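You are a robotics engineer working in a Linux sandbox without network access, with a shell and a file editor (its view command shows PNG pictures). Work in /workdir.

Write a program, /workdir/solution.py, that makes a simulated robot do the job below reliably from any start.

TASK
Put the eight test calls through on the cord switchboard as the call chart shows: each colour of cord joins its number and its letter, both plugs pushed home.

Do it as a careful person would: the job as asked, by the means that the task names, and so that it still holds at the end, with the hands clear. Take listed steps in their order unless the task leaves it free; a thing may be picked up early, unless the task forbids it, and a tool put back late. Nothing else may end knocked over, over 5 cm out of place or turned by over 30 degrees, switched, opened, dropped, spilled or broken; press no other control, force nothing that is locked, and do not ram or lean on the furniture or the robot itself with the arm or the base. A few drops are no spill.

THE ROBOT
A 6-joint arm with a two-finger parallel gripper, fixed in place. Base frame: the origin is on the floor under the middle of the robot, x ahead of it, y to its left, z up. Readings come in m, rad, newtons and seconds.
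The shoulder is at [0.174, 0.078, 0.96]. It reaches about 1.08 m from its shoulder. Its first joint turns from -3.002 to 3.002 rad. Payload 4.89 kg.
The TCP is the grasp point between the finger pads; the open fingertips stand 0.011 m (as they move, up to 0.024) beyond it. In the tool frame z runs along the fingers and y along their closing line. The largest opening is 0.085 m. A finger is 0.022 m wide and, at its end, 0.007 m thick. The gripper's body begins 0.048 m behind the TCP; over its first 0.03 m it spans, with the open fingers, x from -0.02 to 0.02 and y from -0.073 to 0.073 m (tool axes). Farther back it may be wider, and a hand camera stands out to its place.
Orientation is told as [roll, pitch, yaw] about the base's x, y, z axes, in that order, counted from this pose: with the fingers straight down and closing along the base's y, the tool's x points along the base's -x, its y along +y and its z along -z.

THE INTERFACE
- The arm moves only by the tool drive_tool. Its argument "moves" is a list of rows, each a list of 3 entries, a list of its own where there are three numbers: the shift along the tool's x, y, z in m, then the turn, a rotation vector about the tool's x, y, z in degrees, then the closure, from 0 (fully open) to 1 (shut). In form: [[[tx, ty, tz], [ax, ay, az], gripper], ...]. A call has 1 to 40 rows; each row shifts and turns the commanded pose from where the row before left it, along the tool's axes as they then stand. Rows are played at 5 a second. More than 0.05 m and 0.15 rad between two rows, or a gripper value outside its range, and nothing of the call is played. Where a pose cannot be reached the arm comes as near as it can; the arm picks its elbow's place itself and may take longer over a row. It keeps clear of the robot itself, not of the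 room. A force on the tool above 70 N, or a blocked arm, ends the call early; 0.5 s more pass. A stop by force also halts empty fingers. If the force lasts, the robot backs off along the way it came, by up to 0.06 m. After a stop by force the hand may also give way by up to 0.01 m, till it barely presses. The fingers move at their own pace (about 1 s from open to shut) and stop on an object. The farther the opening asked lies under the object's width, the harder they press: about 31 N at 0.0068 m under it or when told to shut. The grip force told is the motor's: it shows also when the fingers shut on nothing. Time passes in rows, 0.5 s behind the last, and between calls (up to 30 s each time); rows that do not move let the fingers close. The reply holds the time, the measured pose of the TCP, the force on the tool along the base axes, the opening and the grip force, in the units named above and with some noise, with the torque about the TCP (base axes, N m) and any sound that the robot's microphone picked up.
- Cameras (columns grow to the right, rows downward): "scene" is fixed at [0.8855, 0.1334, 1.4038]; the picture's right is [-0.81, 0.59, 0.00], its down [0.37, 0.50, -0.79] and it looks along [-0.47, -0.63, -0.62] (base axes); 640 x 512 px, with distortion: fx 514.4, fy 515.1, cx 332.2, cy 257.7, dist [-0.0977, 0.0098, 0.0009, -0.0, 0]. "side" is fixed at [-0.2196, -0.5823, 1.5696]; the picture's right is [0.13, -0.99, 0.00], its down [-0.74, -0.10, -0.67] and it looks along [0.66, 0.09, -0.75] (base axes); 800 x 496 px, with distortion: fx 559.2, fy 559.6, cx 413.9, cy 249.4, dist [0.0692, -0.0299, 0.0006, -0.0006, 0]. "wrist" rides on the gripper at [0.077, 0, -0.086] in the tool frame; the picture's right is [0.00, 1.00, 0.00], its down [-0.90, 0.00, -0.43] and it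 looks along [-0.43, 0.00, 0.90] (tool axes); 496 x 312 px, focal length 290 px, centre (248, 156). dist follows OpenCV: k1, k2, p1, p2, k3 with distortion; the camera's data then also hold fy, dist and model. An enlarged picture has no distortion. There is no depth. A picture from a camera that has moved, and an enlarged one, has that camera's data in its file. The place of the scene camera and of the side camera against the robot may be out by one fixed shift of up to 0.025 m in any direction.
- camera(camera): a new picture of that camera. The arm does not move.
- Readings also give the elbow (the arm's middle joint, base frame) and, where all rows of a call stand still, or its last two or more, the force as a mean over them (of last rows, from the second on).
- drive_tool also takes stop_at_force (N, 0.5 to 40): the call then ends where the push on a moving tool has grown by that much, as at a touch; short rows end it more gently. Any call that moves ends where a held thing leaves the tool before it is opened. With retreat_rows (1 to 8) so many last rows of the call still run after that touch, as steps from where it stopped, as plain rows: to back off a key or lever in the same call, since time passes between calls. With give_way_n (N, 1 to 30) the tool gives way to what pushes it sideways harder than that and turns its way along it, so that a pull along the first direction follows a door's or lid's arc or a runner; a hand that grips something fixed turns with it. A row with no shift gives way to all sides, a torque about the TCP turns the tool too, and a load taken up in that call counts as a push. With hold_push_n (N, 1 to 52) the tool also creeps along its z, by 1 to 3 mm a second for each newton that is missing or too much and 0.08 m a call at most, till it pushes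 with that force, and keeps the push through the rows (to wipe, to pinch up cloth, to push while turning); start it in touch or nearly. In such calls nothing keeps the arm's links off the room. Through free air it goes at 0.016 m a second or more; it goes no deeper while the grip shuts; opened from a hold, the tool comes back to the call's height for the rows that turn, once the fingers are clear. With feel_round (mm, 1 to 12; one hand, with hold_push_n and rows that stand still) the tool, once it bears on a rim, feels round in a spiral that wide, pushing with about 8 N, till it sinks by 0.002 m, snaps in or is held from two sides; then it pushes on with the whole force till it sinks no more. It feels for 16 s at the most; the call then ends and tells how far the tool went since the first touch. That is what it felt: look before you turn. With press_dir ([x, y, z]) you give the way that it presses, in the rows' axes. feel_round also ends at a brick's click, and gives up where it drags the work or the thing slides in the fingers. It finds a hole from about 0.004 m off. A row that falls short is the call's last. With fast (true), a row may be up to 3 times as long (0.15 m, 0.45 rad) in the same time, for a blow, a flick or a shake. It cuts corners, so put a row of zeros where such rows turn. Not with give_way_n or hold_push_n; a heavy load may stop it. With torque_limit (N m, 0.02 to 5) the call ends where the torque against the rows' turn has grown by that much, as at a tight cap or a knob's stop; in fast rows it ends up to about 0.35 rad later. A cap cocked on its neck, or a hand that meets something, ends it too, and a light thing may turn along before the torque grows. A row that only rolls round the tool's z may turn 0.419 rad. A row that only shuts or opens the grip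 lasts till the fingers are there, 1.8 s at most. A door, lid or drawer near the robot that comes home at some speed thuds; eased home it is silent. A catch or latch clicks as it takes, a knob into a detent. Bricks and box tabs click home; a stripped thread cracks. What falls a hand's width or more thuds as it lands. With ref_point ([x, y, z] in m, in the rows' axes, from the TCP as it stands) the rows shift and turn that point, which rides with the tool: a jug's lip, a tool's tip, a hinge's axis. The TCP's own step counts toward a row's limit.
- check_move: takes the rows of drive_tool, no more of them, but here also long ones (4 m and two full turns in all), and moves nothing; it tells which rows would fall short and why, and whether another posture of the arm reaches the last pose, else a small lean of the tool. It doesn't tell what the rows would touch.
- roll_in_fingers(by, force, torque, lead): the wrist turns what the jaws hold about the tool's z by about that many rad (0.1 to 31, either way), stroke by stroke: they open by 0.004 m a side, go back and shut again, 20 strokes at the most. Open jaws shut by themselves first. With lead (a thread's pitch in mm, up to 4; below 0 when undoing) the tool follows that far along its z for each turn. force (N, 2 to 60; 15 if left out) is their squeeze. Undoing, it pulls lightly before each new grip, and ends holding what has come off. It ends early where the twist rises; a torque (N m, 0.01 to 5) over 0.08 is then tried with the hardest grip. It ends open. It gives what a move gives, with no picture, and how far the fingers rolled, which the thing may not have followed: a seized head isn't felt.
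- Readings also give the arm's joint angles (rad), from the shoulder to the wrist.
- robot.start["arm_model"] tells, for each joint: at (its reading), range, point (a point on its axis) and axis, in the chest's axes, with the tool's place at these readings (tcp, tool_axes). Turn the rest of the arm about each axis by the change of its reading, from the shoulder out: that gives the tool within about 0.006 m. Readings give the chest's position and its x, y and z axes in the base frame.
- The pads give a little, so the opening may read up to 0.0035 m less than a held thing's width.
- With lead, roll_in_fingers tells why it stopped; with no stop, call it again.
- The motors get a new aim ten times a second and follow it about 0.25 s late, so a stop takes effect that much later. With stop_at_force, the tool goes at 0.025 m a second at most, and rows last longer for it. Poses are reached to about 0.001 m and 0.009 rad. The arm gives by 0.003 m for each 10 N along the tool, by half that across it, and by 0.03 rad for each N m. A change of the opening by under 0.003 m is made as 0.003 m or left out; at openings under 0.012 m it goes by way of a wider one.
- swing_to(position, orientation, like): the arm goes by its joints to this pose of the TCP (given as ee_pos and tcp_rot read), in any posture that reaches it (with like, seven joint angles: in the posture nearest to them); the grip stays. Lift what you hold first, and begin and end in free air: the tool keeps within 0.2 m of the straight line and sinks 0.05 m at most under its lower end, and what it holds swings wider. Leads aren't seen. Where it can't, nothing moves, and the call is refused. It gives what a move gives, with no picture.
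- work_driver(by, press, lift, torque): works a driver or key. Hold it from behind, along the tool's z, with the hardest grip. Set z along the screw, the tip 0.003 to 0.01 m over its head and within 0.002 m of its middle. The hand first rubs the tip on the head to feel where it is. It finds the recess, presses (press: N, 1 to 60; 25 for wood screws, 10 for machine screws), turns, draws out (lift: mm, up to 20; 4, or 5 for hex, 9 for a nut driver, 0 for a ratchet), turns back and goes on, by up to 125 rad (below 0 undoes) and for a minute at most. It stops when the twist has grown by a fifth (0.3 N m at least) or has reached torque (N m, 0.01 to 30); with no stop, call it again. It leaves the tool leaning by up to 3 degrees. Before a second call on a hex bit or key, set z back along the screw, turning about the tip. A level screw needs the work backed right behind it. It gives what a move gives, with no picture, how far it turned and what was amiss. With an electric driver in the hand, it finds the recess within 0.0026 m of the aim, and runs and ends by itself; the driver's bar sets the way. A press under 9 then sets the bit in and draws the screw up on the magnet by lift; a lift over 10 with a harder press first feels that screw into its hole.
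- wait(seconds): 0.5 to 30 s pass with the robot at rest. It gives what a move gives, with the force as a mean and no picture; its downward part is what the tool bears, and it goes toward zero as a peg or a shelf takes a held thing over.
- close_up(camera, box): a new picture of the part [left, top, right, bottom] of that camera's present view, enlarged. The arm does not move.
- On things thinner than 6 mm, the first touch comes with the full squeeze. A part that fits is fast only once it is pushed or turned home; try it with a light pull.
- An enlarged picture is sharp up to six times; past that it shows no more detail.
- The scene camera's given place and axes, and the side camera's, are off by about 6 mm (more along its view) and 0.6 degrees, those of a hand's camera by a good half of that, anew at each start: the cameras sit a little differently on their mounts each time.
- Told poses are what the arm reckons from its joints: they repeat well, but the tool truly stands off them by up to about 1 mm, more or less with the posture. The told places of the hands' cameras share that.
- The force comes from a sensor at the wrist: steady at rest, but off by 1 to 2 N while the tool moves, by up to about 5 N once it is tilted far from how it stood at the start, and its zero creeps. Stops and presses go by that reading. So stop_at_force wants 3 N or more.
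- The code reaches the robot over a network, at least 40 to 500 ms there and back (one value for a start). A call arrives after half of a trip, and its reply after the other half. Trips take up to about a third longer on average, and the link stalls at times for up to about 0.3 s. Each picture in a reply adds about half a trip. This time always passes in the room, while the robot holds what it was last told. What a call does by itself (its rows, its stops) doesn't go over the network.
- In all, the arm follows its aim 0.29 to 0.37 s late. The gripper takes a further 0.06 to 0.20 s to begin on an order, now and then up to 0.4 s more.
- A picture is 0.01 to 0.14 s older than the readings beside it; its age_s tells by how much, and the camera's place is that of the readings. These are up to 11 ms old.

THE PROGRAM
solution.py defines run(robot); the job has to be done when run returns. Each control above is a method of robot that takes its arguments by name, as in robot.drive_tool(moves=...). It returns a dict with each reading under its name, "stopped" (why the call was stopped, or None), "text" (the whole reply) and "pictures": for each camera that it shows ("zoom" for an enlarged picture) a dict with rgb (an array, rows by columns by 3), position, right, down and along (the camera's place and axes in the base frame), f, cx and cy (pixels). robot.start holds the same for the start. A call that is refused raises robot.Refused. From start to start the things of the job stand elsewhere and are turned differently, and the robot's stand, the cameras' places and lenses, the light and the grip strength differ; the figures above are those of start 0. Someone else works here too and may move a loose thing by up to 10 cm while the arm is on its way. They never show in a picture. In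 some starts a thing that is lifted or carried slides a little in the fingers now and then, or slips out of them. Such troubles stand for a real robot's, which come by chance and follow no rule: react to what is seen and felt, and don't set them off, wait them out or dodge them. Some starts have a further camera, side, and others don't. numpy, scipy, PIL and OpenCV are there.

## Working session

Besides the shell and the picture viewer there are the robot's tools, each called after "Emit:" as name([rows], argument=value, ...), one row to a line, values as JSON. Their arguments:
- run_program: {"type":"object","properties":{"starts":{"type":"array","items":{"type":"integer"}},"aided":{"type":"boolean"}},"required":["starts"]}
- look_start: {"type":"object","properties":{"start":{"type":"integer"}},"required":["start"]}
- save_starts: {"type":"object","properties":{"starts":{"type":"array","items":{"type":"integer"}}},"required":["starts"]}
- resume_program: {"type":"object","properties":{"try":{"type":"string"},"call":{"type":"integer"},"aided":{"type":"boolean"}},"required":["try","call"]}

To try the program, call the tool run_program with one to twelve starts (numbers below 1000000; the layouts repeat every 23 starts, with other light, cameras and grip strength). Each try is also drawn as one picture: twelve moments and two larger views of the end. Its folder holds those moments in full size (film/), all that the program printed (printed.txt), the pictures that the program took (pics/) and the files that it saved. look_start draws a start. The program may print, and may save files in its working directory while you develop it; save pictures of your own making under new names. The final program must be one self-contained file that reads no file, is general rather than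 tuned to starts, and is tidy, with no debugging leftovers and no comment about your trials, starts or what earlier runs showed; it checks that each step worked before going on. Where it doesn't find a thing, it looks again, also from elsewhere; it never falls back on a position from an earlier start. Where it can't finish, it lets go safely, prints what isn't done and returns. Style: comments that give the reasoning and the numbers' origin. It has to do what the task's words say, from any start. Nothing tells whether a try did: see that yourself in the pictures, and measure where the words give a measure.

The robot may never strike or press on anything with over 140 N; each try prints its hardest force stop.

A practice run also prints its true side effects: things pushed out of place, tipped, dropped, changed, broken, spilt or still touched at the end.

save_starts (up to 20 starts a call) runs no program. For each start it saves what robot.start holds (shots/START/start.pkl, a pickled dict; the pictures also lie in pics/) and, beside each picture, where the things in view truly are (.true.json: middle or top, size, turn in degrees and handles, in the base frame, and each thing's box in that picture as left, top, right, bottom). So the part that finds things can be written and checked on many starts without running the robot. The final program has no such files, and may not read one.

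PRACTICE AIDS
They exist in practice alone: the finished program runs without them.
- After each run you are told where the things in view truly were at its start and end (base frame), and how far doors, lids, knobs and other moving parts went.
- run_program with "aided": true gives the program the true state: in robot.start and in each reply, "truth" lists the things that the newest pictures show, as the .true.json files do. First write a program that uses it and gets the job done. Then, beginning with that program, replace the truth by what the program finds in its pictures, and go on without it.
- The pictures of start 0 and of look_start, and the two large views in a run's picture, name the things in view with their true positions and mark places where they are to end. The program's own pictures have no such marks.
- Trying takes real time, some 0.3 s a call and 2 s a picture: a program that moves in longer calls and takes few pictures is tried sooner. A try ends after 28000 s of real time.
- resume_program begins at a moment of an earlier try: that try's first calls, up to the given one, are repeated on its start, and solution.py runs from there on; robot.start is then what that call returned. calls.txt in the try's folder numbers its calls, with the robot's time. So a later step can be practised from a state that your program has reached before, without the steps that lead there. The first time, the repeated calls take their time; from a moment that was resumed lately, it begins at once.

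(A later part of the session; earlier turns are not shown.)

```bash
cd /workdir/dev; cat src/c_arm.py src/d_plug.py
```

```text
class Kinematics:
    """Closed-form joint angles of the six-joint arm, elbow up and wrist as at the start."""

    def __init__(self, start):
        model = start["arm_model"]
        used = [k for k, axis in enumerate(model["axis"]) if np.any(axis)]
        chest = np.array(start["chest position"])
        point = np.array(model["point"])[used] + chest
        self.range = np.array(model["range"])[used]
        self.foot = point[0]
        side = np.array(model["axis"])[used[1]]
        tcp, tool_z = np.array(model["tcp"]) + chest, np.array(model["tool_axes"][2])
        self.hand = (tcp - point[4]) @ tool_z
        wrist = tcp - self.hand * tool_z
        self.offset = (wrist - self.foot) @ side
        flat = point - np.outer((point - self.foot) @ side, side)
        self.upper, self.fore = np.linalg.norm(np.diff(flat[1:4], axis=0), axis=1)
        self.knuckle = np.linalg.norm(wrist - point[4])

    def solve(self, position, axes):
        """Joint angles, and the places of elbow, forearm's end, first and second wrist joint."""
        wrist = position - self.hand * axes[:, 2]
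        span = np.hypot(*(wrist - self.foot)[:2])
        if span < 2 * self.offset:
            return None
        swing = heading(wrist - self.foot) - np.arcsin(self.offset / span)
        out, side = level(swing), level(swing + np.pi / 2)
        link = unit(np.cross(side, axes[:, 2]))
        first = wrist + self.knuckle * link
        reach, rise = (first - self.foot) @ out, (first - self.foot)[2]
        bend = (reach ** 2 + rise ** 2 - self.upper ** 2 - self.fore ** 2) / (2 * self.upper * self.fore)
        if abs(bend) > 1:
            return None
        elbow = np.arccos(bend)
        lift = np.arctan2(reach, rise) - np.arctan2(self.fore * np.sin(elbow), self.upper + self.fore * bend)
        nod = wrap(lift + elbow + np.arctan2(-link[2], -link @ out) - np.pi / 2) + np.pi / 2
        roll = np.arctan2(np.cross(link, axes[:, 0]) @ axes[:, 2], link @ axes[:, 0])
        angles = np.array([swing, lift, elbow, nod, np.arccos(side @ axes[:, 2]), roll])
        knee = self.foot + self.upper * (out * np.sin(lift) + UP * np.cos(lift))
        return angles, np.array([knee, first - self.offset * side, first, wrist])


class Pose:
    """A place of the TCP with a level closing line (see hand_axes)."""

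    def __init__(self, position, yaw, tilt):
        self.position, self.yaw, self.tilt = np.array(position, float), float(yaw), float(tilt)
        self.axes = hand_axes(yaw, tilt)

    def shifted(self, shift):
        return Pose(self.position + shift, self.yaw, self.tilt)

    def towards(self, other, step, step_angle):
        """Poses on the straight way to other, other included."""
        angle = np.hypot(other.yaw - self.yaw, other.tilt - self.tilt)
        count = int(max(np.linalg.norm(other.position - self.position) / step, angle / step_angle)) + 1
        return [Pose(self.position + part * (other.position - self.position),
                     self.yaw + part * (other.yaw - self.yaw), self.tilt + part * (other.tilt - self.tilt))
                for part in np.arange(1, count + 1) / count]


FULL_OPENING = 0.085
SIGHT_LEAN = np.radians(18)


class Arm:
    """The robot's controls, in poses of the base frame."""

    def __init__(self, robot):
        self.robot = robot
        self.kinematics = Kinematics(robot.start)
        self.mount = np.zeros(6)
        self.opening = FULL_OPENING
        self.take(robot.start)
        self.aim = (self.position, self.axes)
        position, axes = View(robot.start["pictures"]["wrist"]).told
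        self.camera = (self.axes.T @ (position - self.position), self.axes.T @ axes)

    def take(self, reading):
        self.reading = reading
        self.position = np.array(reading["ee_pos"], float)
        self.axes = Rotation.from_euler("xyz", reading["tcp_rot"]).as_matrix() @ TOOL_AT_ZERO
        self.force = np.array(reading["wrist_force"], float)
        self.width = reading["width"]
        return reading

    def pose_at(self, position, yaw, tilt):
        """A pose whose yaw is counted from the heading at which the last joint is in mid range."""
        middle = heading(np.asarray(position) - self.kinematics.foot) + np.pi - 0.2
        return Pose(position, middle + wrap(yaw - middle), tilt)

    @property
    def pose(self):
        position, axes = self.aim
        yaw = heading(np.cross(UP, axes[:, 1]))
        return self.pose_at(position, yaw, np.arctan2(axes[:, 2] @ level(yaw), -axes[2, 2]))

    def drive(self, targets, **options):
        """Play one row for each (position, axes); tell whether all of them ran."""
        for begin in range(0, len(targets), 40):
            position, axes = self.aim
            rows = []
            for next_position, next_axes in targets[begin:begin + 40]:
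                rotvec = Rotation.from_matrix(axes.T @ next_axes).as_rotvec(degrees=True)
                rows.append([(axes.T @ (next_position - position)).tolist(), rotvec.tolist(),
                             float(1 - self.opening / FULL_OPENING)])
                position, axes = next_position, next_axes
            self.take(self.robot.drive_tool(moves=rows, **options))
            if self.reading["stopped"] or "out of reach" in self.reading["text"]:
                self.aim = (self.position, self.axes)
                return False
            self.aim = (position, axes)
        return True

    def move(self, *poses, step=0.04, **options):
        way = [self.pose]
        for pose in poses:
            way += way[-1].towards(pose, step, 0.13)
        return self.drive([(pose.position, pose.axes) for pose in way[1:]], **options)

    def settle(self, pose):
        """Come to rest on pose. A stop by force leaves the commanded pose unknown by a little; this clears that."""
        self.move(pose, step=0.02)
        self.rest()
        self.aim = (self.position, self.axes)
        self.drive([(pose.position, pose.axes)] * 2)

    def grip(self, opening):
        self.opening = opening
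        self.drive([self.aim])
        return self.width

    def rest(self, seconds=0.5):
        self.take(self.robot.wait(seconds=seconds))

    def look(self, camera="wrist"):
        view = View(self.robot.camera(camera=camera)["pictures"][camera])
        return view.remount(self.mount) if camera == "wrist" else view

    def zoom(self, points, camera="wrist"):
        """An enlarged picture that shows these points, as far as the camera sees them."""
        whole = View(self.robot.start["pictures"][camera])
        if camera == "wrist":
            whole.told = (self.position + self.axes @ self.camera[0], self.axes @ self.camera[1])
            whole.remount(self.mount)
        pixels = whole.pixels(np.reshape(points, (-1, 3)))
        half = whole.size / 2 * np.clip(np.max(np.ptp(pixels, axis=0) / whole.size), 1 / 6, 1)
        middle = np.clip((pixels.min(0) + pixels.max(0)) / 2, half, whole.size - half)
        box = [int(round(edge)) for edge in (*(middle - half), *(middle + half))]
        view = View(self.robot.close_up(camera=camera, box=box)["pictures"]["zoom"])
        return view.remount(self.mount) if camera == "wrist" else view

    def looking_at(self, point, distance, yaw, tilt):
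        """The pose from which the wrist camera sees point, a little above its middle and clear of the fingers."""
        sight = hand_axes(yaw, tilt - SIGHT_LEAN)[:, 2]
        return self.pose_at(point - distance * sight - hand_axes(yaw, tilt) @ self.camera[0], yaw, tilt)

PIN_LENGTH, PIN_R = 0.030, 0.0032
BARREL_END, BARREL_R = 0.064, 0.00725
PLUG_LENGTH = 0.074
BARREL_MIDDLE = (PIN_LENGTH + BARREL_END) / 2
HUES = {"red": 3, "orange": 23, "yellow": 47, "green": 130, "blue": 222, "purple": 273}


def plug_probes():
    """Spots just inside and outside a plug's outline: way back from the tip, way off the axis,
    how far an end face bulges there when seen aslant, and their weights for brass and for barrel."""
    rows = []
    for inward in (-2.4, -1.4, -0.5, 0.5, 1.4, 2.4):
        sign = np.sign(inward)
        rows += [(inward, off, 0, sign, 0) for off in (-0.8, 0.8)]
        for side in (-1, 1):
            rows += [(back, side * (3.1 - inward), 0, sign, 0) for back in (3, 12, 17, 21, 25)]
            rows += [(back, side * (7.2 - inward), 0, 0, sign) for back in (34, 43, 52, 60)]
            rows += [(30 + inward, side * 5.3, -4.9, 0, sign), (64 - inward, side * 5.7, 4.4, 0, sign)]
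    rows = np.array(rows) * [1e-3, 1e-3, 1e-3, 1, 1]
    rows[:, 3:] /= (rows[:, 3:] > 0).sum(0)
    return rows.T


PROBES = plug_probes()


def tones(view):
    """Brightness, redness and yellowness as logarithms. Shade changes only the first, so it counts little."""
    if not hasattr(view, "tones"):
        mix = np.array([[0.07, 0.07, 0.07], [1, -1, 0], [0.5, 0.5, -1]], np.float32)
        view.tones = np.log(cv2.GaussianBlur(view.rgb, (0, 0), 0.7) + 15) @ mix.T
    return view.tones


def brass(tone):
    """1 for the hue of a pin, 0 for grey, red, orange or green."""
    red, green_over_blue = tone[..., 1], tone[..., 2] - tone[..., 1] / 2
    return np.clip(green_over_blue / 0.3 - 0.4, 0, 1) * np.clip(2 - abs(red - 0.1) / 0.22, 0, 1)


def likeness(tone, colour, ground):
    """1 for the given tone, 0 for that of the ground or for any other."""
    span = colour - ground
    share = (tone - ground) @ span / (span @ span + 0.005)
    stray = np.linalg.norm(tone - ground - share[..., None] * span, axis=-1) / (np.linalg.norm(span) + 0.1)
    return np.clip(1.5 * np.minimum(share, 1) - 0.25 - stray, 0, 1)


def colour_name(rgb, ground):
    """The cord colour nearest to rgb, on a ground of the given colour."""
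    hue, saturation, _ = cv2.cvtColor(np.float32([[rgb]]) / 255, cv2.COLOR_RGB2HSV)[0, 0]
    if saturation < 0.33 or max(rgb) < 45:
        return "white" if np.mean(rgb) > 0.8 * np.mean(ground) else "black"
    return min(HUES, key=lambda name: abs(wrap(np.radians(hue - HUES[name]))))


def pin_direction(yaw, dip):
    return np.stack([np.cos(yaw) * np.cos(dip), np.sin(yaw) * np.cos(dip), -np.sin(dip)], -1)


class Plug:
    """The middle of a plug's barrel, and the heading and dip of the way its pin points."""

    def __init__(self, pose, colour=None):
        self.pose, self.colour = np.array(pose, float), colour
        self.quality = self.score = 0.4
        self.tones = None
        self.middle, (self.yaw, self.dip) = self.pose[:3], self.pose[3:]
        self.axis = pin_direction(self.yaw, self.dip)
        self.tip = self.middle + BARREL_MIDDLE * self.axis

    def at(self, back):
        return self.tip - np.multiply.outer(back, self.axis)

    def patch(self, view, first, last, offsets, image=None):
        """What a picture shows on a stretch of the plug's axis, at some offsets from it."""
        across = unit(np.cross(self.axis, self.middle - view.position))
        points = self.at(np.linspace(first, last, 12)) + np.multiply.outer(offsets, across)[:, None]
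        return view.sample(view.pixels(points), image)

    def shades(self, view, image=None):
        """The barrel's colour, and that of the ground beside the plug."""
        return (np.median(self.patch(view, 0.037, 0.057, np.linspace(-0.004, 0.004, 5), image), axis=(0, 1)),
                np.median(self.patch(view, 0.0, 0.07, np.array([-0.02, -0.016, -0.012, 0.012, 0.016, 0.02]), image), axis=(0, 1)))


def plug_match(view, poses, barrel, ground):
    """For each pose, how well pin and barrel stand out from what is round them, each up to 1."""
    back, off, bulge, *weights = PROBES
    axis = pin_direction(poses[:, 3], poses[:, 4])[:, None]
    sight = unit(poses[:, None, :3] + (BARREL_MIDDLE - back[:, None]) * axis - view.position)
    across = np.cross(axis, sight)
    sine = np.maximum(np.linalg.norm(across, axis=-1), 0.3)
    back = back + bulge * abs(np.sum(axis * sight, axis=-1)) / sine
    pixels = view.pixels(poses[:, None, :3] + (BARREL_MIDDLE - back)[..., None] * axis + (off / sine)[..., None] * across)
    tone, inside = view.sample(pixels, tones(view)), view.inside(pixels)
    return np.column_stack([(brass(tone) * inside) @ weights[0], (likeness(tone, barrel, ground) * inside) @ weights[1]])


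def fit_plug(views, guess, spread, rounds=10, tries=120, shades=None):
    """The pose near guess that matches the pictures best. Each column of spread is a way it may be off."""
    shades = shades or [guess.shades(views[0], tones(views[0]))] * len(views)
    random = np.random.default_rng(0)
    mean, root = np.zeros(spread.shape[1]), np.eye(spread.shape[1])
    for _ in range(rounds):
        steps = mean + random.normal(size=(tries, len(mean))) @ root.T
        poses = guess.pose + steps @ spread.T
        merit = sum(plug_match(view, poses, *shade).mean(1) for view, shade in zip(views, shades))
        elite = steps[np.argsort(0.004 * np.sum(steps ** 2, axis=1) - merit)[:tries // 7]]
        root = np.linalg.cholesky((elite - mean).T @ (elite - mean) / len(elite) * 0.8 + 0.2 * root @ root.T)
        mean = elite.mean(0)
    plug = Plug(guess.pose + spread @ mean, guess.colour)
    match = np.maximum([plug_match(view, plug.pose[None], *shade)[0] for view, shade in zip(views, shades)], 0)
    plug.quality = np.sqrt(match.prod(1)).mean()
    return plug


def on_a_level(shift, angle):
    return np.diag([shift, shift, 0, angle, 0])[:, [0, 1, 3]]


def cord_side(view, plug):
    """Above 0 where a cord of the barrel's colour leaves the tail, below where it seems to leave the tip."""
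    sweep, shades = np.linspace(-0.010, 0.010, 15), plug.shades(view, tones(view))
    ahead, behind = (likeness(plug.patch(view, *stretch, sweep, tones(view)), *shades).max(0).mean()
                     for stretch in ((-0.014, -0.004), (0.098, 0.108)))
    return behind - ahead


def spot_barrels(view, centre, half):
    """(middle, heading) of even bars of a barrel's size near the level of centre, the best first."""
    step = 0.0015
    hits = []
    ground = np.median(tones(view)[::4, ::4], axis=(0, 1))
    for yaw in np.radians(np.arange(0, 180, 10)):
        grid = plane_grid(centre, level(yaw), level(yaw + np.pi / 2), (half, half), step)
        pixels = view.pixels(grid)
        tone = view.sample(pixels, tones(view))
        barrel, flank, shoulder = (cv2.blur(tone, size) for size in ((19, 7), (19, 3), (3, 9)))
        spread = np.sqrt(np.maximum((cv2.blur(tone * tone, (19, 7)) - barrel * barrel).sum(-1), 0))

        def unlike(other, shift, axis):
            gap = barrel - np.roll(other, shift, axis)
            return np.sqrt(np.einsum("ijc,ijc->ij", gap, gap))

        sides = np.sqrt(unlike(flank, 7, 0) * unlike(flank, -7, 0))
        ends = np.sqrt(unlike(shoulder, 14, 1) * unlike(shoulder, -14, 1))
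        contrast = np.minimum(np.sqrt(sides * np.minimum(1.5 * ends, sides)), 1.5 * np.linalg.norm(barrel - ground, axis=-1))
        pin = cv2.blur(brass(tone), (15, 5))
        pinned = np.clip(np.maximum(np.roll(pin, 21, 1), np.roll(pin, -21, 1)) / 0.3, 0, 1)
        score = contrast / (contrast + spread + 0.07) * np.sqrt(pinned) * view.inside(pixels)
        peak = (score == cv2.dilate(score, np.ones((7, 15)))) & (score > 0.4)
        hits += [(value, spot, yaw) for value, spot in zip(score[peak], grid[peak])]
    found = []
    for _, spot, yaw in sorted(hits, key=lambda hit: -hit[0]):
        if all(np.linalg.norm(spot - other) > 0.012 for other, _ in found):
            found.append((spot, yaw))
    return found[:30]


def spot_plugs(view, centre, half):
    """The plugs that one picture shows, taken to lie on the level of centre; the surest first."""
    plugs = []
    for spot, yaw in spot_barrels(view, centre, half):
        for way in (yaw, yaw + np.pi):
            guess = Plug([*spot, way, 0])
            if brass(guess.patch(view, 0, 0.028, np.linspace(-0.006, 0.006, 7), tones(view))).mean() > 0.05:
                plug = fit_plug([view], guess, on_a_level(0.002, 0.07), rounds=6, tries=56)
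                plug.colour, plug.tones = colour_name(*plug.shades(view)), plug.shades(view, tones(view))
                # A yellow cord looks like a pin, but it goes on where a pin would end.
                plug.score = plug.quality * min(1, 0.8 + 0.5 * cord_side(view, plug))
                plugs.append(plug)
    return distinct(plugs)


def distinct(plugs):
    """Of plugs that take up the same place, the surest."""
    kept = []
    for plug in sorted(plugs, key=lambda plug: -plug.score):
        line = plug.at(np.linspace(0.015, BARREL_END, 8))
        if plug.score > 0.2 and all(np.linalg.norm(line - other.middle, axis=1).min() > 0.009 for other in kept):
            kept.append(plug)
    return kept


def raise_plug(plug, top_view, side_view):
    """A plug spotted from above, with the height and dip that a second picture gives it."""
    ray = unit(top_view.position - plug.middle)
    shades = [plug.shades(top_view, tones(top_view))] * 2
    heights, dips = np.meshgrid(np.arange(-0.004, 0.075, 0.002), np.radians(np.arange(-45, 61, 3)))
    # Turning about the line that keeps the plug's picture in the top view on its axis.
    lift = unit(ray - (ray @ plug.axis) * plug.axis)
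    axes = np.cos(dips).reshape(-1, 1) * plug.axis - np.sin(dips).reshape(-1, 1) * lift
    poses = np.column_stack([plug.middle + heights.reshape(-1, 1) * ray, np.arctan2(axes[:, 1], axes[:, 0]), -np.arcsin(axes[:, 2])])
    merit = sum(plug_match(view, poses, *shades[0]).mean(1) for view in (top_view, side_view))
    best = Plug(poses[np.argmax(merit)], plug.colour)
    raised = fit_plug([top_view, side_view], best, np.diag([0.0015, 0.0015, 0.002, 0.03, 0.05]), shades=shades)
    raised.score, raised.tones = plug.score, plug.tones
    return raised



def rested(plug, table):
    """The plug with no more dip than its height leaves room for. Shadows bias the dip; the height is good to 1 mm."""
    rise = plug.middle[2] - table - BARREL_R
    rise *= rise > 0.0012
    on_barrel = rise / (BARREL_END - BARREL_MIDDLE)
    on_tip = (rise + BARREL_R - PIN_R) / (BARREL_MIDDLE - PIN_R)
    result = Plug([*plug.middle[:2], table + BARREL_R + rise, plug.yaw,
                   np.arcsin(np.clip(np.sin(plug.dip - 0.02), -on_barrel, min(on_barrel, on_tip)))], plug.colour)
    result.score, result.tones = plug.score, plug.tones
    return result


def uncovered(views, plugs, board):
    """The colours whose cord shows without a break from plug to plug, so that no other lies across it."""
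    step, half = 0.0008, np.array([0.56, 0.28])
    grid = plane_grid(board.centre + (0.004 - BOARD_HEIGHT) * UP, board.axes[:, 0], board.axes[:, 1], half, step)
    tone, nearest = np.zeros(grid.shape, np.float32), np.ones(grid.shape[:2])
    for view in views:
        pixels = view.pixels(grid)
        off_middle = abs(2 * pixels / view.size - 1).max(-1)
        better = off_middle < nearest
        tone[better], nearest[better] = view.sample(pixels, tones(view))[better], off_middle[better]
    colours = sorted({plug.colour for plug in plugs})
    cells = {colour: [tuple(np.int32((board.local(plug.middle)[:2] + half) / step)[::-1]) for plug in plugs if plug.colour == colour]
             for colour in colours}
    spans = np.array([np.mean([np.subtract(*plug.tones) for plug in plugs if plug.colour == colour], axis=0) for colour in colours])
    ground = cv2.resize(cv2.medianBlur(tone[::12, ::12], 5), tone.shape[1::-1])
    along = (tone - ground) @ unit(spans).T
    winner = along.argmax(-1)
    winner[(along.max(-1) < 0.35 * np.linalg.norm(spans, axis=1)[winner]) | (nearest == 1)] = -1
    free = set()
    for index, colour in enumerate(colours):
        # Gaps that shade or glare leave in a cord are bridged, but not where another cord fills them.
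        own, other = np.uint8(winner == index), np.uint8((winner >= 0) & (winner != index))
        _, parts = cv2.connectedComponents(own | cv2.dilate(own, np.ones((9, 9))) & ~cv2.dilate(other, np.ones((3, 3))))
        ends = [set(parts[max(row - 8, 0):row + 9, max(column - 8, 0):column + 9].ravel()) - {0} for row, column in cells[colour]]
        if len(ends) == 2 and ends[0] & ends[1]:
            free.add(colour)
    uncovered.debug = (winner, colours)
    return free
```

```bash
cd /workdir/dev; cat src/e_chart.py src/f_room.py src/g_lookout.py
```

```text
CHART_WIDTH, CHART_HEIGHT, CHART_LEAN = 0.422, 0.302, np.radians(30)
CELLS = np.array([(x, 0.224 - 0.0605 * row) for x in (-0.1035, 0.1035) for row in range(4)])
BAR_RISE, BAR_HALF, BADGE_SHIFT = 0.006, np.array([0.050, 0.0062]), 0.0705
LABEL_SHIFT = 0.021


class Chart:
    """The call chart, by the middle of its lower edge and the heading of its lines."""

    def __init__(self, x, y, table, yaw):
        self.foot, self.yaw = np.array([x, y, table]), yaw
        self.right, self.back = level(yaw), level(yaw + np.pi / 2)
        self.up = UP * np.cos(CHART_LEAN) + self.back * np.sin(CHART_LEAN)

    def at(self, places):
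        return self.foot + places[..., :1] * self.right + places[..., 1:] * self.up


def find_chart(view, board):
    """The place behind the board where the eight colour bars stand out most from their cells."""
    def bar_contrast(feet, yaw, along, rim):
        spots = np.array([[(x, y) for x in along] for y in (0, BAR_HALF[1] + rim, -BAR_HALF[1] - rim)])
        points = Chart(0, 0, board.table, yaw).at(CELLS[:, None, None] + [0, BAR_RISE] + spots)
        pixels = view.pixels(points.reshape(-1, 3) + feet[:, None])
        tone = view.sample(pixels, tones(view)).reshape(len(feet), *points.shape)
        bar = tone[:, :, :1].mean(3, keepdims=True)
        contrast = np.linalg.norm(tone[:, :, 1:] - bar, axis=-1).mean(-1).min(-1)
        uneven = np.linalg.norm(tone[:, :, :1] - bar, axis=-1).mean((2, 3))
        return np.clip((contrast - 2 * uneven) / (contrast + 0.2), 0, 1).mean(1)

    def best(centre, right, half, step, yaws, along, rim):
        feet = plane_grid(centre, right * step[0] / step[1], np.cross(UP, right), half, step[1]).reshape(-1, 3)
        scores = np.array([bar_contrast(feet, yaw, along, rim) for yaw in yaws])
        turn_index, foot_index = np.unravel_index(np.argmax(scores), scores.shape)
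        return scores.max(), feet[foot_index], yaws[turn_index]

    behind = (board.centre - 0.3 * board.axes[:, 1]) * [1, 1, 0]
    _, foot, yaw = best(behind, board.axes[:, 0], (0.12, 0.22), (0.015, 0.006),
                        board.yaw + np.pi + np.radians(np.arange(-39, 40, 3)), (-0.035, 0, 0.035), 0.005)
    score, foot, yaw = best(foot, level(yaw), (0.021, 0.012), (0.0015, 0.0015), yaw + np.radians(np.arange(-4, 4.1, 1)),
                            np.linspace(-0.048, 0.048, 9), 0.002)
    return score, Chart(*foot[:2], board.table, yaw)


def glyph(view, centre, right, down, half):
    """The ink of a printed character, brought to a standard place and size."""
    light = view.sample(view.pixels(plane_grid(centre, right, down, half, half[1] / 24))).mean(-1)
    paper, dark = np.percentile(light, (75, 4))
    ink = np.clip(1.5 * (paper - light) / (paper - dark + 1) - 0.5, 0, 1).astype(np.float32)
    _, labels, stats, _ = cv2.connectedComponentsWithStats(np.uint8(ink > 0.15))
    core = labels[12:-12, labels.shape[1] // 4:-(labels.shape[1] // 4)]
    ink *= np.isin(labels, core[core > 0])
    moments = cv2.moments(ink + 1e-6)
    middle = np.array([moments["m10"], moments["m01"]]) / moments["m00"]
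    scale = np.sqrt(np.array([moments["mu20"], moments["mu02"]]) / moments["m00"]) / 6
    standard = cv2.warpAffine(ink, np.column_stack([np.diag(scale), middle - 15.5 * scale]), (32, 32),
                              flags=cv2.WARP_INVERSE_MAP | cv2.INTER_LINEAR)
    standard = cv2.GaussianBlur(standard, (0, 0), 1.0).ravel()
    return unit(standard - standard.mean() + 1e-9)


def read_chart(view, chart, board, board_views):
    """{colour: (number, letter)} and the weakest match of a character with the board's labels."""
    jacks, weakest = [], 1
    for names, side in ((JACKS[:8], -1), (JACKS[8:], 1)):
        badges = [glyph(view, chart.at(cell + [side * BADGE_SHIFT, 0]), chart.right, -chart.up, (0.0145, 0.0155))
                  for cell in CELLS]
        match = np.zeros((8, 8))
        for column, name in enumerate(names):
            place = board.jack(name) + side * LABEL_SHIFT * board.axes[:, 1]
            for seen in board_views:
                if seen.inside(seen.pixels(place), 12):
                    label = glyph(seen, place, -board.axes[:, 0], board.axes[:, 1], (0.010, 0.0075))
                    match[:, column] = np.maximum(match[:, column], np.dot(badges, label))
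        cells, columns = linear_sum_assignment(-match)
        jacks.append([names[column] for column in columns])
        weakest = min(weakest, match[cells, columns].min())
    colours = []
    for cell in CELLS:
        bar, paper = (view.sample(view.pixels(plane_grid(chart.at(cell + [0, rise]), chart.right, chart.up, (0.03, 0.002), 0.002)))
                      for rise in (BAR_RISE, BAR_RISE + 0.012))
        colours.append(colour_name(np.median(bar, axis=(0, 1)), np.median(paper, axis=(0, 1))))
    return dict(zip(colours, zip(*jacks))), weakest

PAD_CORNER = np.array([-0.011, 0.0, 0.024])
WIDE, NARROW, HELD = 0.030, 0.023, 0.0145


def box_points(low, high, step):
    """Points on the faces of a box."""
    lines = [np.linspace(a, b, int(np.ceil(abs(b - a) / step)) + 1) for a, b in zip(low, high)]
    points = np.stack(np.meshgrid(*lines), -1).reshape(-1, 3)
    return points[np.any(np.isclose(points, low) | np.isclose(points, high), axis=1)]


@lru_cache(maxsize=None)
def hand_points(opening):
    """The hand's skin in tool axes, for openings up to about 0.04 m."""
    inner = opening / 2
    finger = np.vstack([box_points((-0.011, inner, 0.006), (0.011, inner + 0.007, 0.024), 0.006),
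                        box_points((-0.011, inner, -0.014), (0.011, inner + 0.013, 0.006), 0.008),
                        box_points((-0.014, inner + 0.004, -0.040), (0.014, inner + 0.031, -0.020), 0.014)])
    angles = np.radians(np.arange(0, 360, 30))
    body = [(0.042 * np.cos(a), 0.042 * np.sin(a), z) for a in angles for z in np.arange(-0.1, -0.25, -0.025)]
    camera = [(x, y, z) for x, z in ((0.064, -0.092), (0.086, -0.083), (0.097, -0.107), (0.075, -0.116), (0.05, -0.1))
              for y in (-0.018, 0, 0.018)]
    return np.vstack([finger, finger * [1, -1, 1], body, camera,
                      box_points((-0.02, -0.055 - inner / 2, -0.080), (0.02, 0.055 + inner / 2, -0.048), 0.016),
                      box_points((-0.053, -0.017, -0.122), (-0.032, 0.017, -0.084), 0.019)])


def box_distance(local, half):
    excess = np.abs(local) - half
    return np.linalg.norm(np.maximum(excess, 0), axis=-1) + np.minimum(excess.max(-1), 0)


def plug_distance(points, plug):
    """From each point to a plug. Nothing gets under a plug from above, so points count as no lower than it."""
    points = np.maximum(points, [-np.inf, -np.inf, plug.middle[2]])
    back = np.clip((plug.tip - points) @ plug.axis, 0, PLUG_LENGTH)
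    radius = np.where((back > PIN_LENGTH - 0.003) & (back < BARREL_END + 0.003), BARREL_R, PIN_R)
    return np.linalg.norm(points - plug.at(back), axis=-1) - radius


class Room:
    """What the hand has to keep clear of: table, board, chart and seated plugs."""

    def __init__(self, kinematics, board):
        self.kinematics, self.board = kinematics, board
        self.chart = None
        self.seated = {}
        self.outline = None

    def standing(self, jack):
        return Plug([*(self.board.jack(jack) + (BARREL_MIDDLE - PIN_LENGTH) * UP), 0, np.pi / 2])

    def distance(self, points):
        """From each point to the nearest thing that stands on the table."""
        half = np.append(BOARD_HALF, BOARD_HEIGHT)
        gap = box_distance(self.board.local(points) + BOARD_HEIGHT * UP, half)
        if self.chart:
            # The chart counts as solid behind its face, where its stand is, and 0.01 m larger all round.
            chart, local = self.chart, points - self.chart.foot
            face = np.cross(chart.right, chart.up)
            gap = np.minimum(gap, np.max([local @ face, abs(local @ chart.right) - CHART_WIDTH / 2,
                                          local[..., 2] - CHART_HEIGHT * chart.up[2]], axis=0) - 0.01)
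        if self.seated:
            local = self.board.local(points)[..., None, :] - self.board.local(np.array([*map(self.board.jack, self.seated)]))
            above = local[..., 2] - (PLUG_LENGTH - PIN_LENGTH)
            aside = np.hypot(local[..., 0], local[..., 1]) - BARREL_R
            gap = np.minimum(gap, np.maximum(above, aside).min(-1))
        return gap

    def inland(self, point):
        """How far inside the table's outline a point lies."""
        return cv2.pointPolygonTest(self.outline, (float(point[0]), float(point[1])), True)

    def clearance(self, pose, opening):
        """The least gap between the robot and the room, or -1 where the arm cannot take the pose."""
        solution = self.kinematics.solve(pose.position, pose.axes)
        if solution is None:
            return -1
        angles, joints = solution
        limits = self.kinematics.range
        if angles[2] < 0.3 or np.sin(angles[4]) < 0.25 or np.any((angles < limits[:, 0] + 0.08) | (angles > limits[:, 1] - 0.08)):
            return -1
        hand = pose.position + hand_points(opening) @ pose.axes.T
        arm = np.vstack([joints[1:], (joints[0] + joints[1]) / 2])
        links = np.minimum(self.distance(arm), arm[:, 2] - self.board.table).min() - 0.075
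        # Only the fingers may come down to the table.
        low = np.min(hand[:, 2] + 0.01 * (hand_points(opening)[:, 2] > 0)) - self.board.table
        return min(self.distance(hand).min(), links, low)

    def way_clear(self, poses, opening, margin=0.004):
        return all(self.clearance(pose, opening) > margin
                   for first, last in zip(poses, poses[1:]) for pose in first.towards(last, 0.02, 0.1))

    def in_reach(self, pose):
        """The pose, drawn in towards the robot till the elbow is bent."""
        inward = unit((self.kinematics.foot - pose.position) * [1, 1, 0])
        for draw in np.arange(0, 0.5, 0.005):
            solution = self.kinematics.solve(pose.position + draw * inward, pose.axes)
            if solution and solution[0][2] > 0.4:
                return pose.shifted(draw * inward)
        return pose

    def aloft(self, pose, height):
        """The pose with the fingers straight down, at this height or above and drawn in till it is in reach and clear."""
        position = np.append(pose.position[:2], max(pose.position[2], self.board.table + height))
        inward = unit((self.kinematics.foot - position) * [1, 1, 0])
        for draw in np.arange(0, 0.4, 0.02):
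            raised = Pose(position + draw * inward, pose.yaw, 0)
            if self.clearance(raised.shifted(-0.015 * inward), WIDE) > 0.005:
                break
        return raised

    def climb(self, pose, height, opening):
        """A clear way from pose up to the cruising height, or None."""
        top = self.aloft(pose, height)
        for back, rise in ((0, 0.08), (0.08, 0), (0, 0.04), (0.04, 0), (0, 0)):
            if pose.position[2] + rise <= top.position[2] or not back + rise:
                way = [pose, pose.shifted(rise * UP - back * pose.axes[:, 2]), top]
                if self.way_clear(way, opening, 0.002):
                    return way
        return None


class Hold:
    """How a plug sits in the fingers: its tip in tool axes, and the hand's lean back over its cord."""

    def __init__(self, tip, lean, colour):
        self.tip, self.lean, self.colour = tip, lean, colour

    def plug(self, pose):
        dip = self.lean - pose.tilt
        middle = pose.position + pose.axes @ self.tip - BARREL_MIDDLE * pin_direction(pose.yaw, dip)
        return Plug([*middle, pose.yaw, dip], self.colour)


class Grasp:
    """A way to take a plug by its barrel, with the fingers leaning back over its cord by the given angle."""

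    def __init__(self, plug, lean, floor, skew=0.0, by_sleeve=False):
        self.plug, self.lean, self.skew, self.by_sleeve = plug, lean, skew, by_sleeve
        if by_sleeve:
            back = BARREL_END + 0.004 + (0.022 * np.cos(lean) if lean >= 0 else 0.006 * np.tan(-lean))
        else:
            back = BARREL_END - 0.002 - 0.006 * np.tan(lean) if lean >= 0 else 0.044
        self.openings = (0.014, 0.009) if by_sleeve else (WIDE, NARROW) if abs(skew) < 0.2 else (WIDE,)
        self.widths = (0.002, 0.009) if by_sleeve else (HELD - 0.001, HELD + 0.001)
        centre = plug.at(back)
        # A negative lean turns the hand round, so that the camera stays on its upper side.
        tilt = lean - plug.dip
        self.yaw, self.tilt = plug.yaw + skew + np.pi * (lean < 0), -tilt if lean < 0 else tilt
        axes = hand_axes(self.yaw, self.tilt)
        over = np.cos(plug.dip) * UP + np.sin(plug.dip) * level(plug.yaw + skew)
        lowest = min(0, (axes @ (PAD_CORNER * [-2, 0, 0]))[2])
        self.depth = min(0.0062, (centre[2] + lowest - floor - 0.0013) / max(over[2], 0.1))
        self.position = centre - self.depth * over - axes @ PAD_CORNER
        tip = centre + back * pin_direction(plug.yaw + skew, plug.dip)
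        self.hold = Hold(axes.T @ (tip - self.position), lean, plug.colour)


def table_outline(views, board):
    """The convex outline of what has the colour of the table round the board."""
    grid = plane_grid(board.centre - BOARD_HEIGHT * UP, board.axes[:, 0], board.axes[:, 1], (0.7, 0.5), 0.005)
    gap = box_distance(board.local(grid)[..., :2], BOARD_HALF)
    seen = [(view.sample(pixels, tones(view))[..., 1:], view.inside(pixels, 2))
            for view in views for pixels in [view.pixels(grid)]]
    table = np.median(np.concatenate([hue[inside & (gap > 0.05) & (gap < 0.15) & (board.local(grid)[..., 1] < 0.07)]
                                      for hue, inside in seen]), axis=0)
    like = np.any([inside & (np.linalg.norm((hue - table) * [1, 0.6], axis=-1) < 0.1) for hue, inside in seen], axis=0)
    like = cv2.morphologyEx(np.uint8(like), cv2.MORPH_OPEN, np.ones((3, 3))) | (gap < 0.03)
    _, parts = cv2.connectedComponents(cv2.morphologyEx(np.uint8(like), cv2.MORPH_CLOSE, np.ones((5, 5))))
    return cv2.convexHull(np.float32(grid[parts == parts[tuple(np.array(parts.shape) // 2)]][:, :2]))

CRUISE = 0.32
TILES = [(-0.32, 0.105), (-0.32, -0.125), (0, -0.13), (0.32, -0.125), (0.32, 0.105), (0, 0.14)]
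TILE_HALF = np.array([0.225, 0.14])


class Setback(Exception):
    """A step did not work; the job looks again and goes on from what it then sees."""


def around(centre, half):
    return centre + half * np.array([[1, 0, 0], [-1, 0, 0], [0, 1, 0], [0, -1, 0]])


class Lookout:
    """Takes the wrist camera round the table, and keeps what it has seen."""

    def __init__(self, robot):
        self.arm = Arm(robot)
        self.room = None
        self.calls = {}
        self.loose = []
        self.free = set()

    @property
    def board(self):
        return self.room.board

    @property
    def front(self):
        """The heading from the numbers to the letters, which is towards the robot."""
        return self.board.yaw + np.pi / 2

    def on_table(self, x, y, height=BARREL_R):
        return self.board.centre + self.board.axes @ [x, y, height - BOARD_HEIGHT]

    def rectangle(self, centre, half):
        return centre + np.array([(x * half[0], y * half[1], 0) for x in (-1, 1) for y in (-1, 1)]) @ self.board.axes.T

    def open_jacks(self, colour):
        return [jack for jack in self.calls[colour] if jack not in self.room.seated]

    def travel(self, goal, height=CRUISE):
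        here, opening = self.arm.pose, min(self.arm.opening, WIDE)
        up, down = self.room.climb(here, height, opening), self.room.climb(goal, height, opening)
        if down is None:
            raise Setback("no clear way to a pose")
        way = [*(up or [here, self.room.aloft(here, height)]), *down[::-1]]
        lowest = min(here.position[2], goal.position[2]) - self.board.table
        if lowest > height - 0.08 and self.room.way_clear([here, goal], opening):
            way = [here, goal]
        if not self.arm.move(*way[1:]):
            raise Setback("the arm was stopped on its way")

    def view_from(self, point, distance, sight, swings=range(-90, 91, 15)):
        """Go where the wrist camera sees point as nearly along sight as the arm's reach allows."""
        options = []
        for swing in np.radians(swings):
            for tilt in np.radians(np.arange(-48, 50, 6)):
                miss = np.arccos(np.clip(hand_axes(self.front + swing, tilt - SIGHT_LEAN)[:, 2] @ unit(sight), -1, 1))
                options.append((miss + 0.1 * abs(swing), self.front + swing, tilt))
        for _, yaw, tilt in sorted(options):
            pose = self.arm.looking_at(point, distance, yaw, tilt)
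            if self.room.clearance(pose, WIDE) > 0.02 and self.room.climb(pose, CRUISE, WIDE):
                return self.travel(pose)
        raise Setback("no place to look from")

    def find_things(self):
        arm, start = self.arm, self.arm.robot.start
        found = [find_board(View(picture), 0.80, arm.kinematics.foot + [0.25, -0.3, 0], 0.9)
                 for name, picture in start["pictures"].items() if name != "wrist"]
        self.room = Room(arm.kinematics, max(found, key=lambda pair: pair[0])[1])
        self.travel(arm.looking_at(self.board.centre, 0.36, self.front, 0))
        views = [arm.look()]
        self.room.board = find_board(views[0], self.board.top, self.board.centre, 0.3)[1]
        self.travel(arm.looking_at(self.on_table(0, -0.33, 0.18), 0.5, self.front, np.radians(-40)))
        self.room.chart = find_chart(arm.look(), self.board)[1]
        for shift, distance, yaw, tilt in ((0.07, 0.25, 70, 35), (0.11, 0.22, 0, 12), (0, 0.2, 0, -30),
                                           (-0.11, 0.22, 0, 12), (-0.07, 0.25, -70, 35)):
            point = self.board.centre + shift * self.board.axes[:, 0]
            for further in (1, 1.3):
                pose = arm.looking_at(point, further * distance, self.front + np.radians(yaw), np.radians(tilt))
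                if self.room.clearance(pose, WIDE) > 0.03 and self.room.climb(pose, 0.15, WIDE):
                    self.travel(pose, 0.15)
                    views.append(arm.look())
                    break
        for search in (0.012, 0.003):
            rings = [see_rings(view.remount(arm.mount), self.board, search) for view in views]
            self.room.board, arm.mount, error = fit_board(rings, self.board, np.zeros(6))
        self.log("board", self.board.pose.round(4).tolist(), arm.mount * 1000, "err %.2f" % (error * 1000), [len(r[1]) for r in rings])

    def read_calls(self):
        for distance in (0.5, 0.42, 0.58):
            self.view_from(self.board.centre, distance - 0.08, -UP, [0])
            labels = [self.arm.zoom(self.rectangle(self.board.centre + side * 0.08 * self.board.axes[:, 0], (0.09, 0.075)))
                      for side in (-1, 1)]
            chart = self.room.chart
            self.view_from(chart.at(np.array([0, 0.17])), distance, np.cross(chart.up, chart.right))
            view = self.arm.zoom(chart.at(np.array([[-0.23, -0.02], [0.23, -0.02], [-0.23, 0.28], [0.23, 0.28]])))
            score, self.room.chart = find_chart(view, self.board)
            calls, weakest = read_chart(view, self.room.chart, self.board, labels)
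            self.log("chart %.2f weakest %.2f" % (score, weakest), " ".join(k[:3] + v[0] + v[1] for k, v in calls.items()))
            if len(calls) == 8 and weakest > 0.7:
                self.calls = calls
                return
        raise Setback("the chart could not be read")

    def plugs_in(self, view, centre, half):
        """The plugs on the table that a picture shows, without look-alikes on the board or the chart."""
        def in_the_open(plug):
            ray = plug.middle + np.outer(np.arange(0, 0.3, 0.01), unit(view.position - plug.middle))
            return self.room.distance(ray).min() > 0
        return [plug for plug in spot_plugs(view, centre, half) if plug.score > 0.33 and in_the_open(plug)]

    def note(self, plugs):
        """Keep the first of these plugs, as many of each colour as are not seated."""
        self.loose = [plug for colour in self.calls
                      for plug in [p for p in plugs if p.colour == colour][:len(self.open_jacks(colour))]]

    def survey(self):
        """Look over the table for the loose plugs: first where they were last seen, then if need be everywhere."""
        cords = [self.board.local(plug.at(np.array([0.05, 0.15, 0.25])))[:, :2] for plug in self.loose]
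        likely = {int(np.argmin(np.max(abs(spot - TILES) / TILE_HALF, axis=1))) for cord in cords for spot in cord}
        views, wide, plugs = [], [], []
        self.arm.opening = FULL_OPENING
        for batch in (likely, set(range(len(TILES))) - likely):
            for index in sorted(batch):
                centre = self.on_table(*TILES[index])
                self.view_from(centre, 0.46, -UP, [0])
                views.append(self.arm.zoom(self.rectangle(centre, TILE_HALF)))
                plugs += self.plugs_in(views[-1], centre, 0.27)
                if self.room.outline is None:
                    wide.append(self.arm.look())
            self.note(distinct(plugs))
            if len(self.loose) + len(self.room.seated) == len(JACKS) and all(plug.score > 0.42 for plug in self.loose):
                break
        if wide:
            self.room.outline = table_outline(wide, self.board)
        self.free = uncovered(views, self.loose, self.board) if self.loose else set()
        self.log("survey", " ".join("%s%.2f" % (p.colour[:3], p.score) for p in self.loose), "covered", {p.colour for p in self.loose} - self.free)

    def locate(self, colour, near, half=0.1):
        """The plugs of this colour near a place, measured from two directions."""
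        toward = unit((near - self.arm.kinematics.foot) * [1, 1, 0])
        outward = unit((near - self.board.centre) * [1, 1, 0])
        views = []
        for sight in (0.7 * toward - 0.3 * outward - UP, -UP):
            self.view_from(near, 0.40, sight)
            views.append(self.arm.zoom(around(near, half)))
        side, top = views
        found = self.plugs_in(top, near, 1.7 * half)
        for index, plug in enumerate(found):
            if plug.colour == colour:
                raised = raise_plug(plug, top, side)
                self.log("  raise", "%.2f %.2f" % (plug.quality, raised.quality), "z %.1f dip %.1f" % ((raised.middle[2] - self.board.table - BARREL_R) * 1000, np.degrees(raised.dip)))
                if raised.quality > 0.7 * plug.quality:
                    found[index] = rested(raised, self.board.table)
        unseen = [plug for plug in self.loose if plug.colour != colour and not top.inside(top.pixels(plug.at(np.array([0, PLUG_LENGTH]))), 5).all()]
        self.note(distinct(found + unseen))
        return [plug for plug in self.loose if plug.colour == colour]
```

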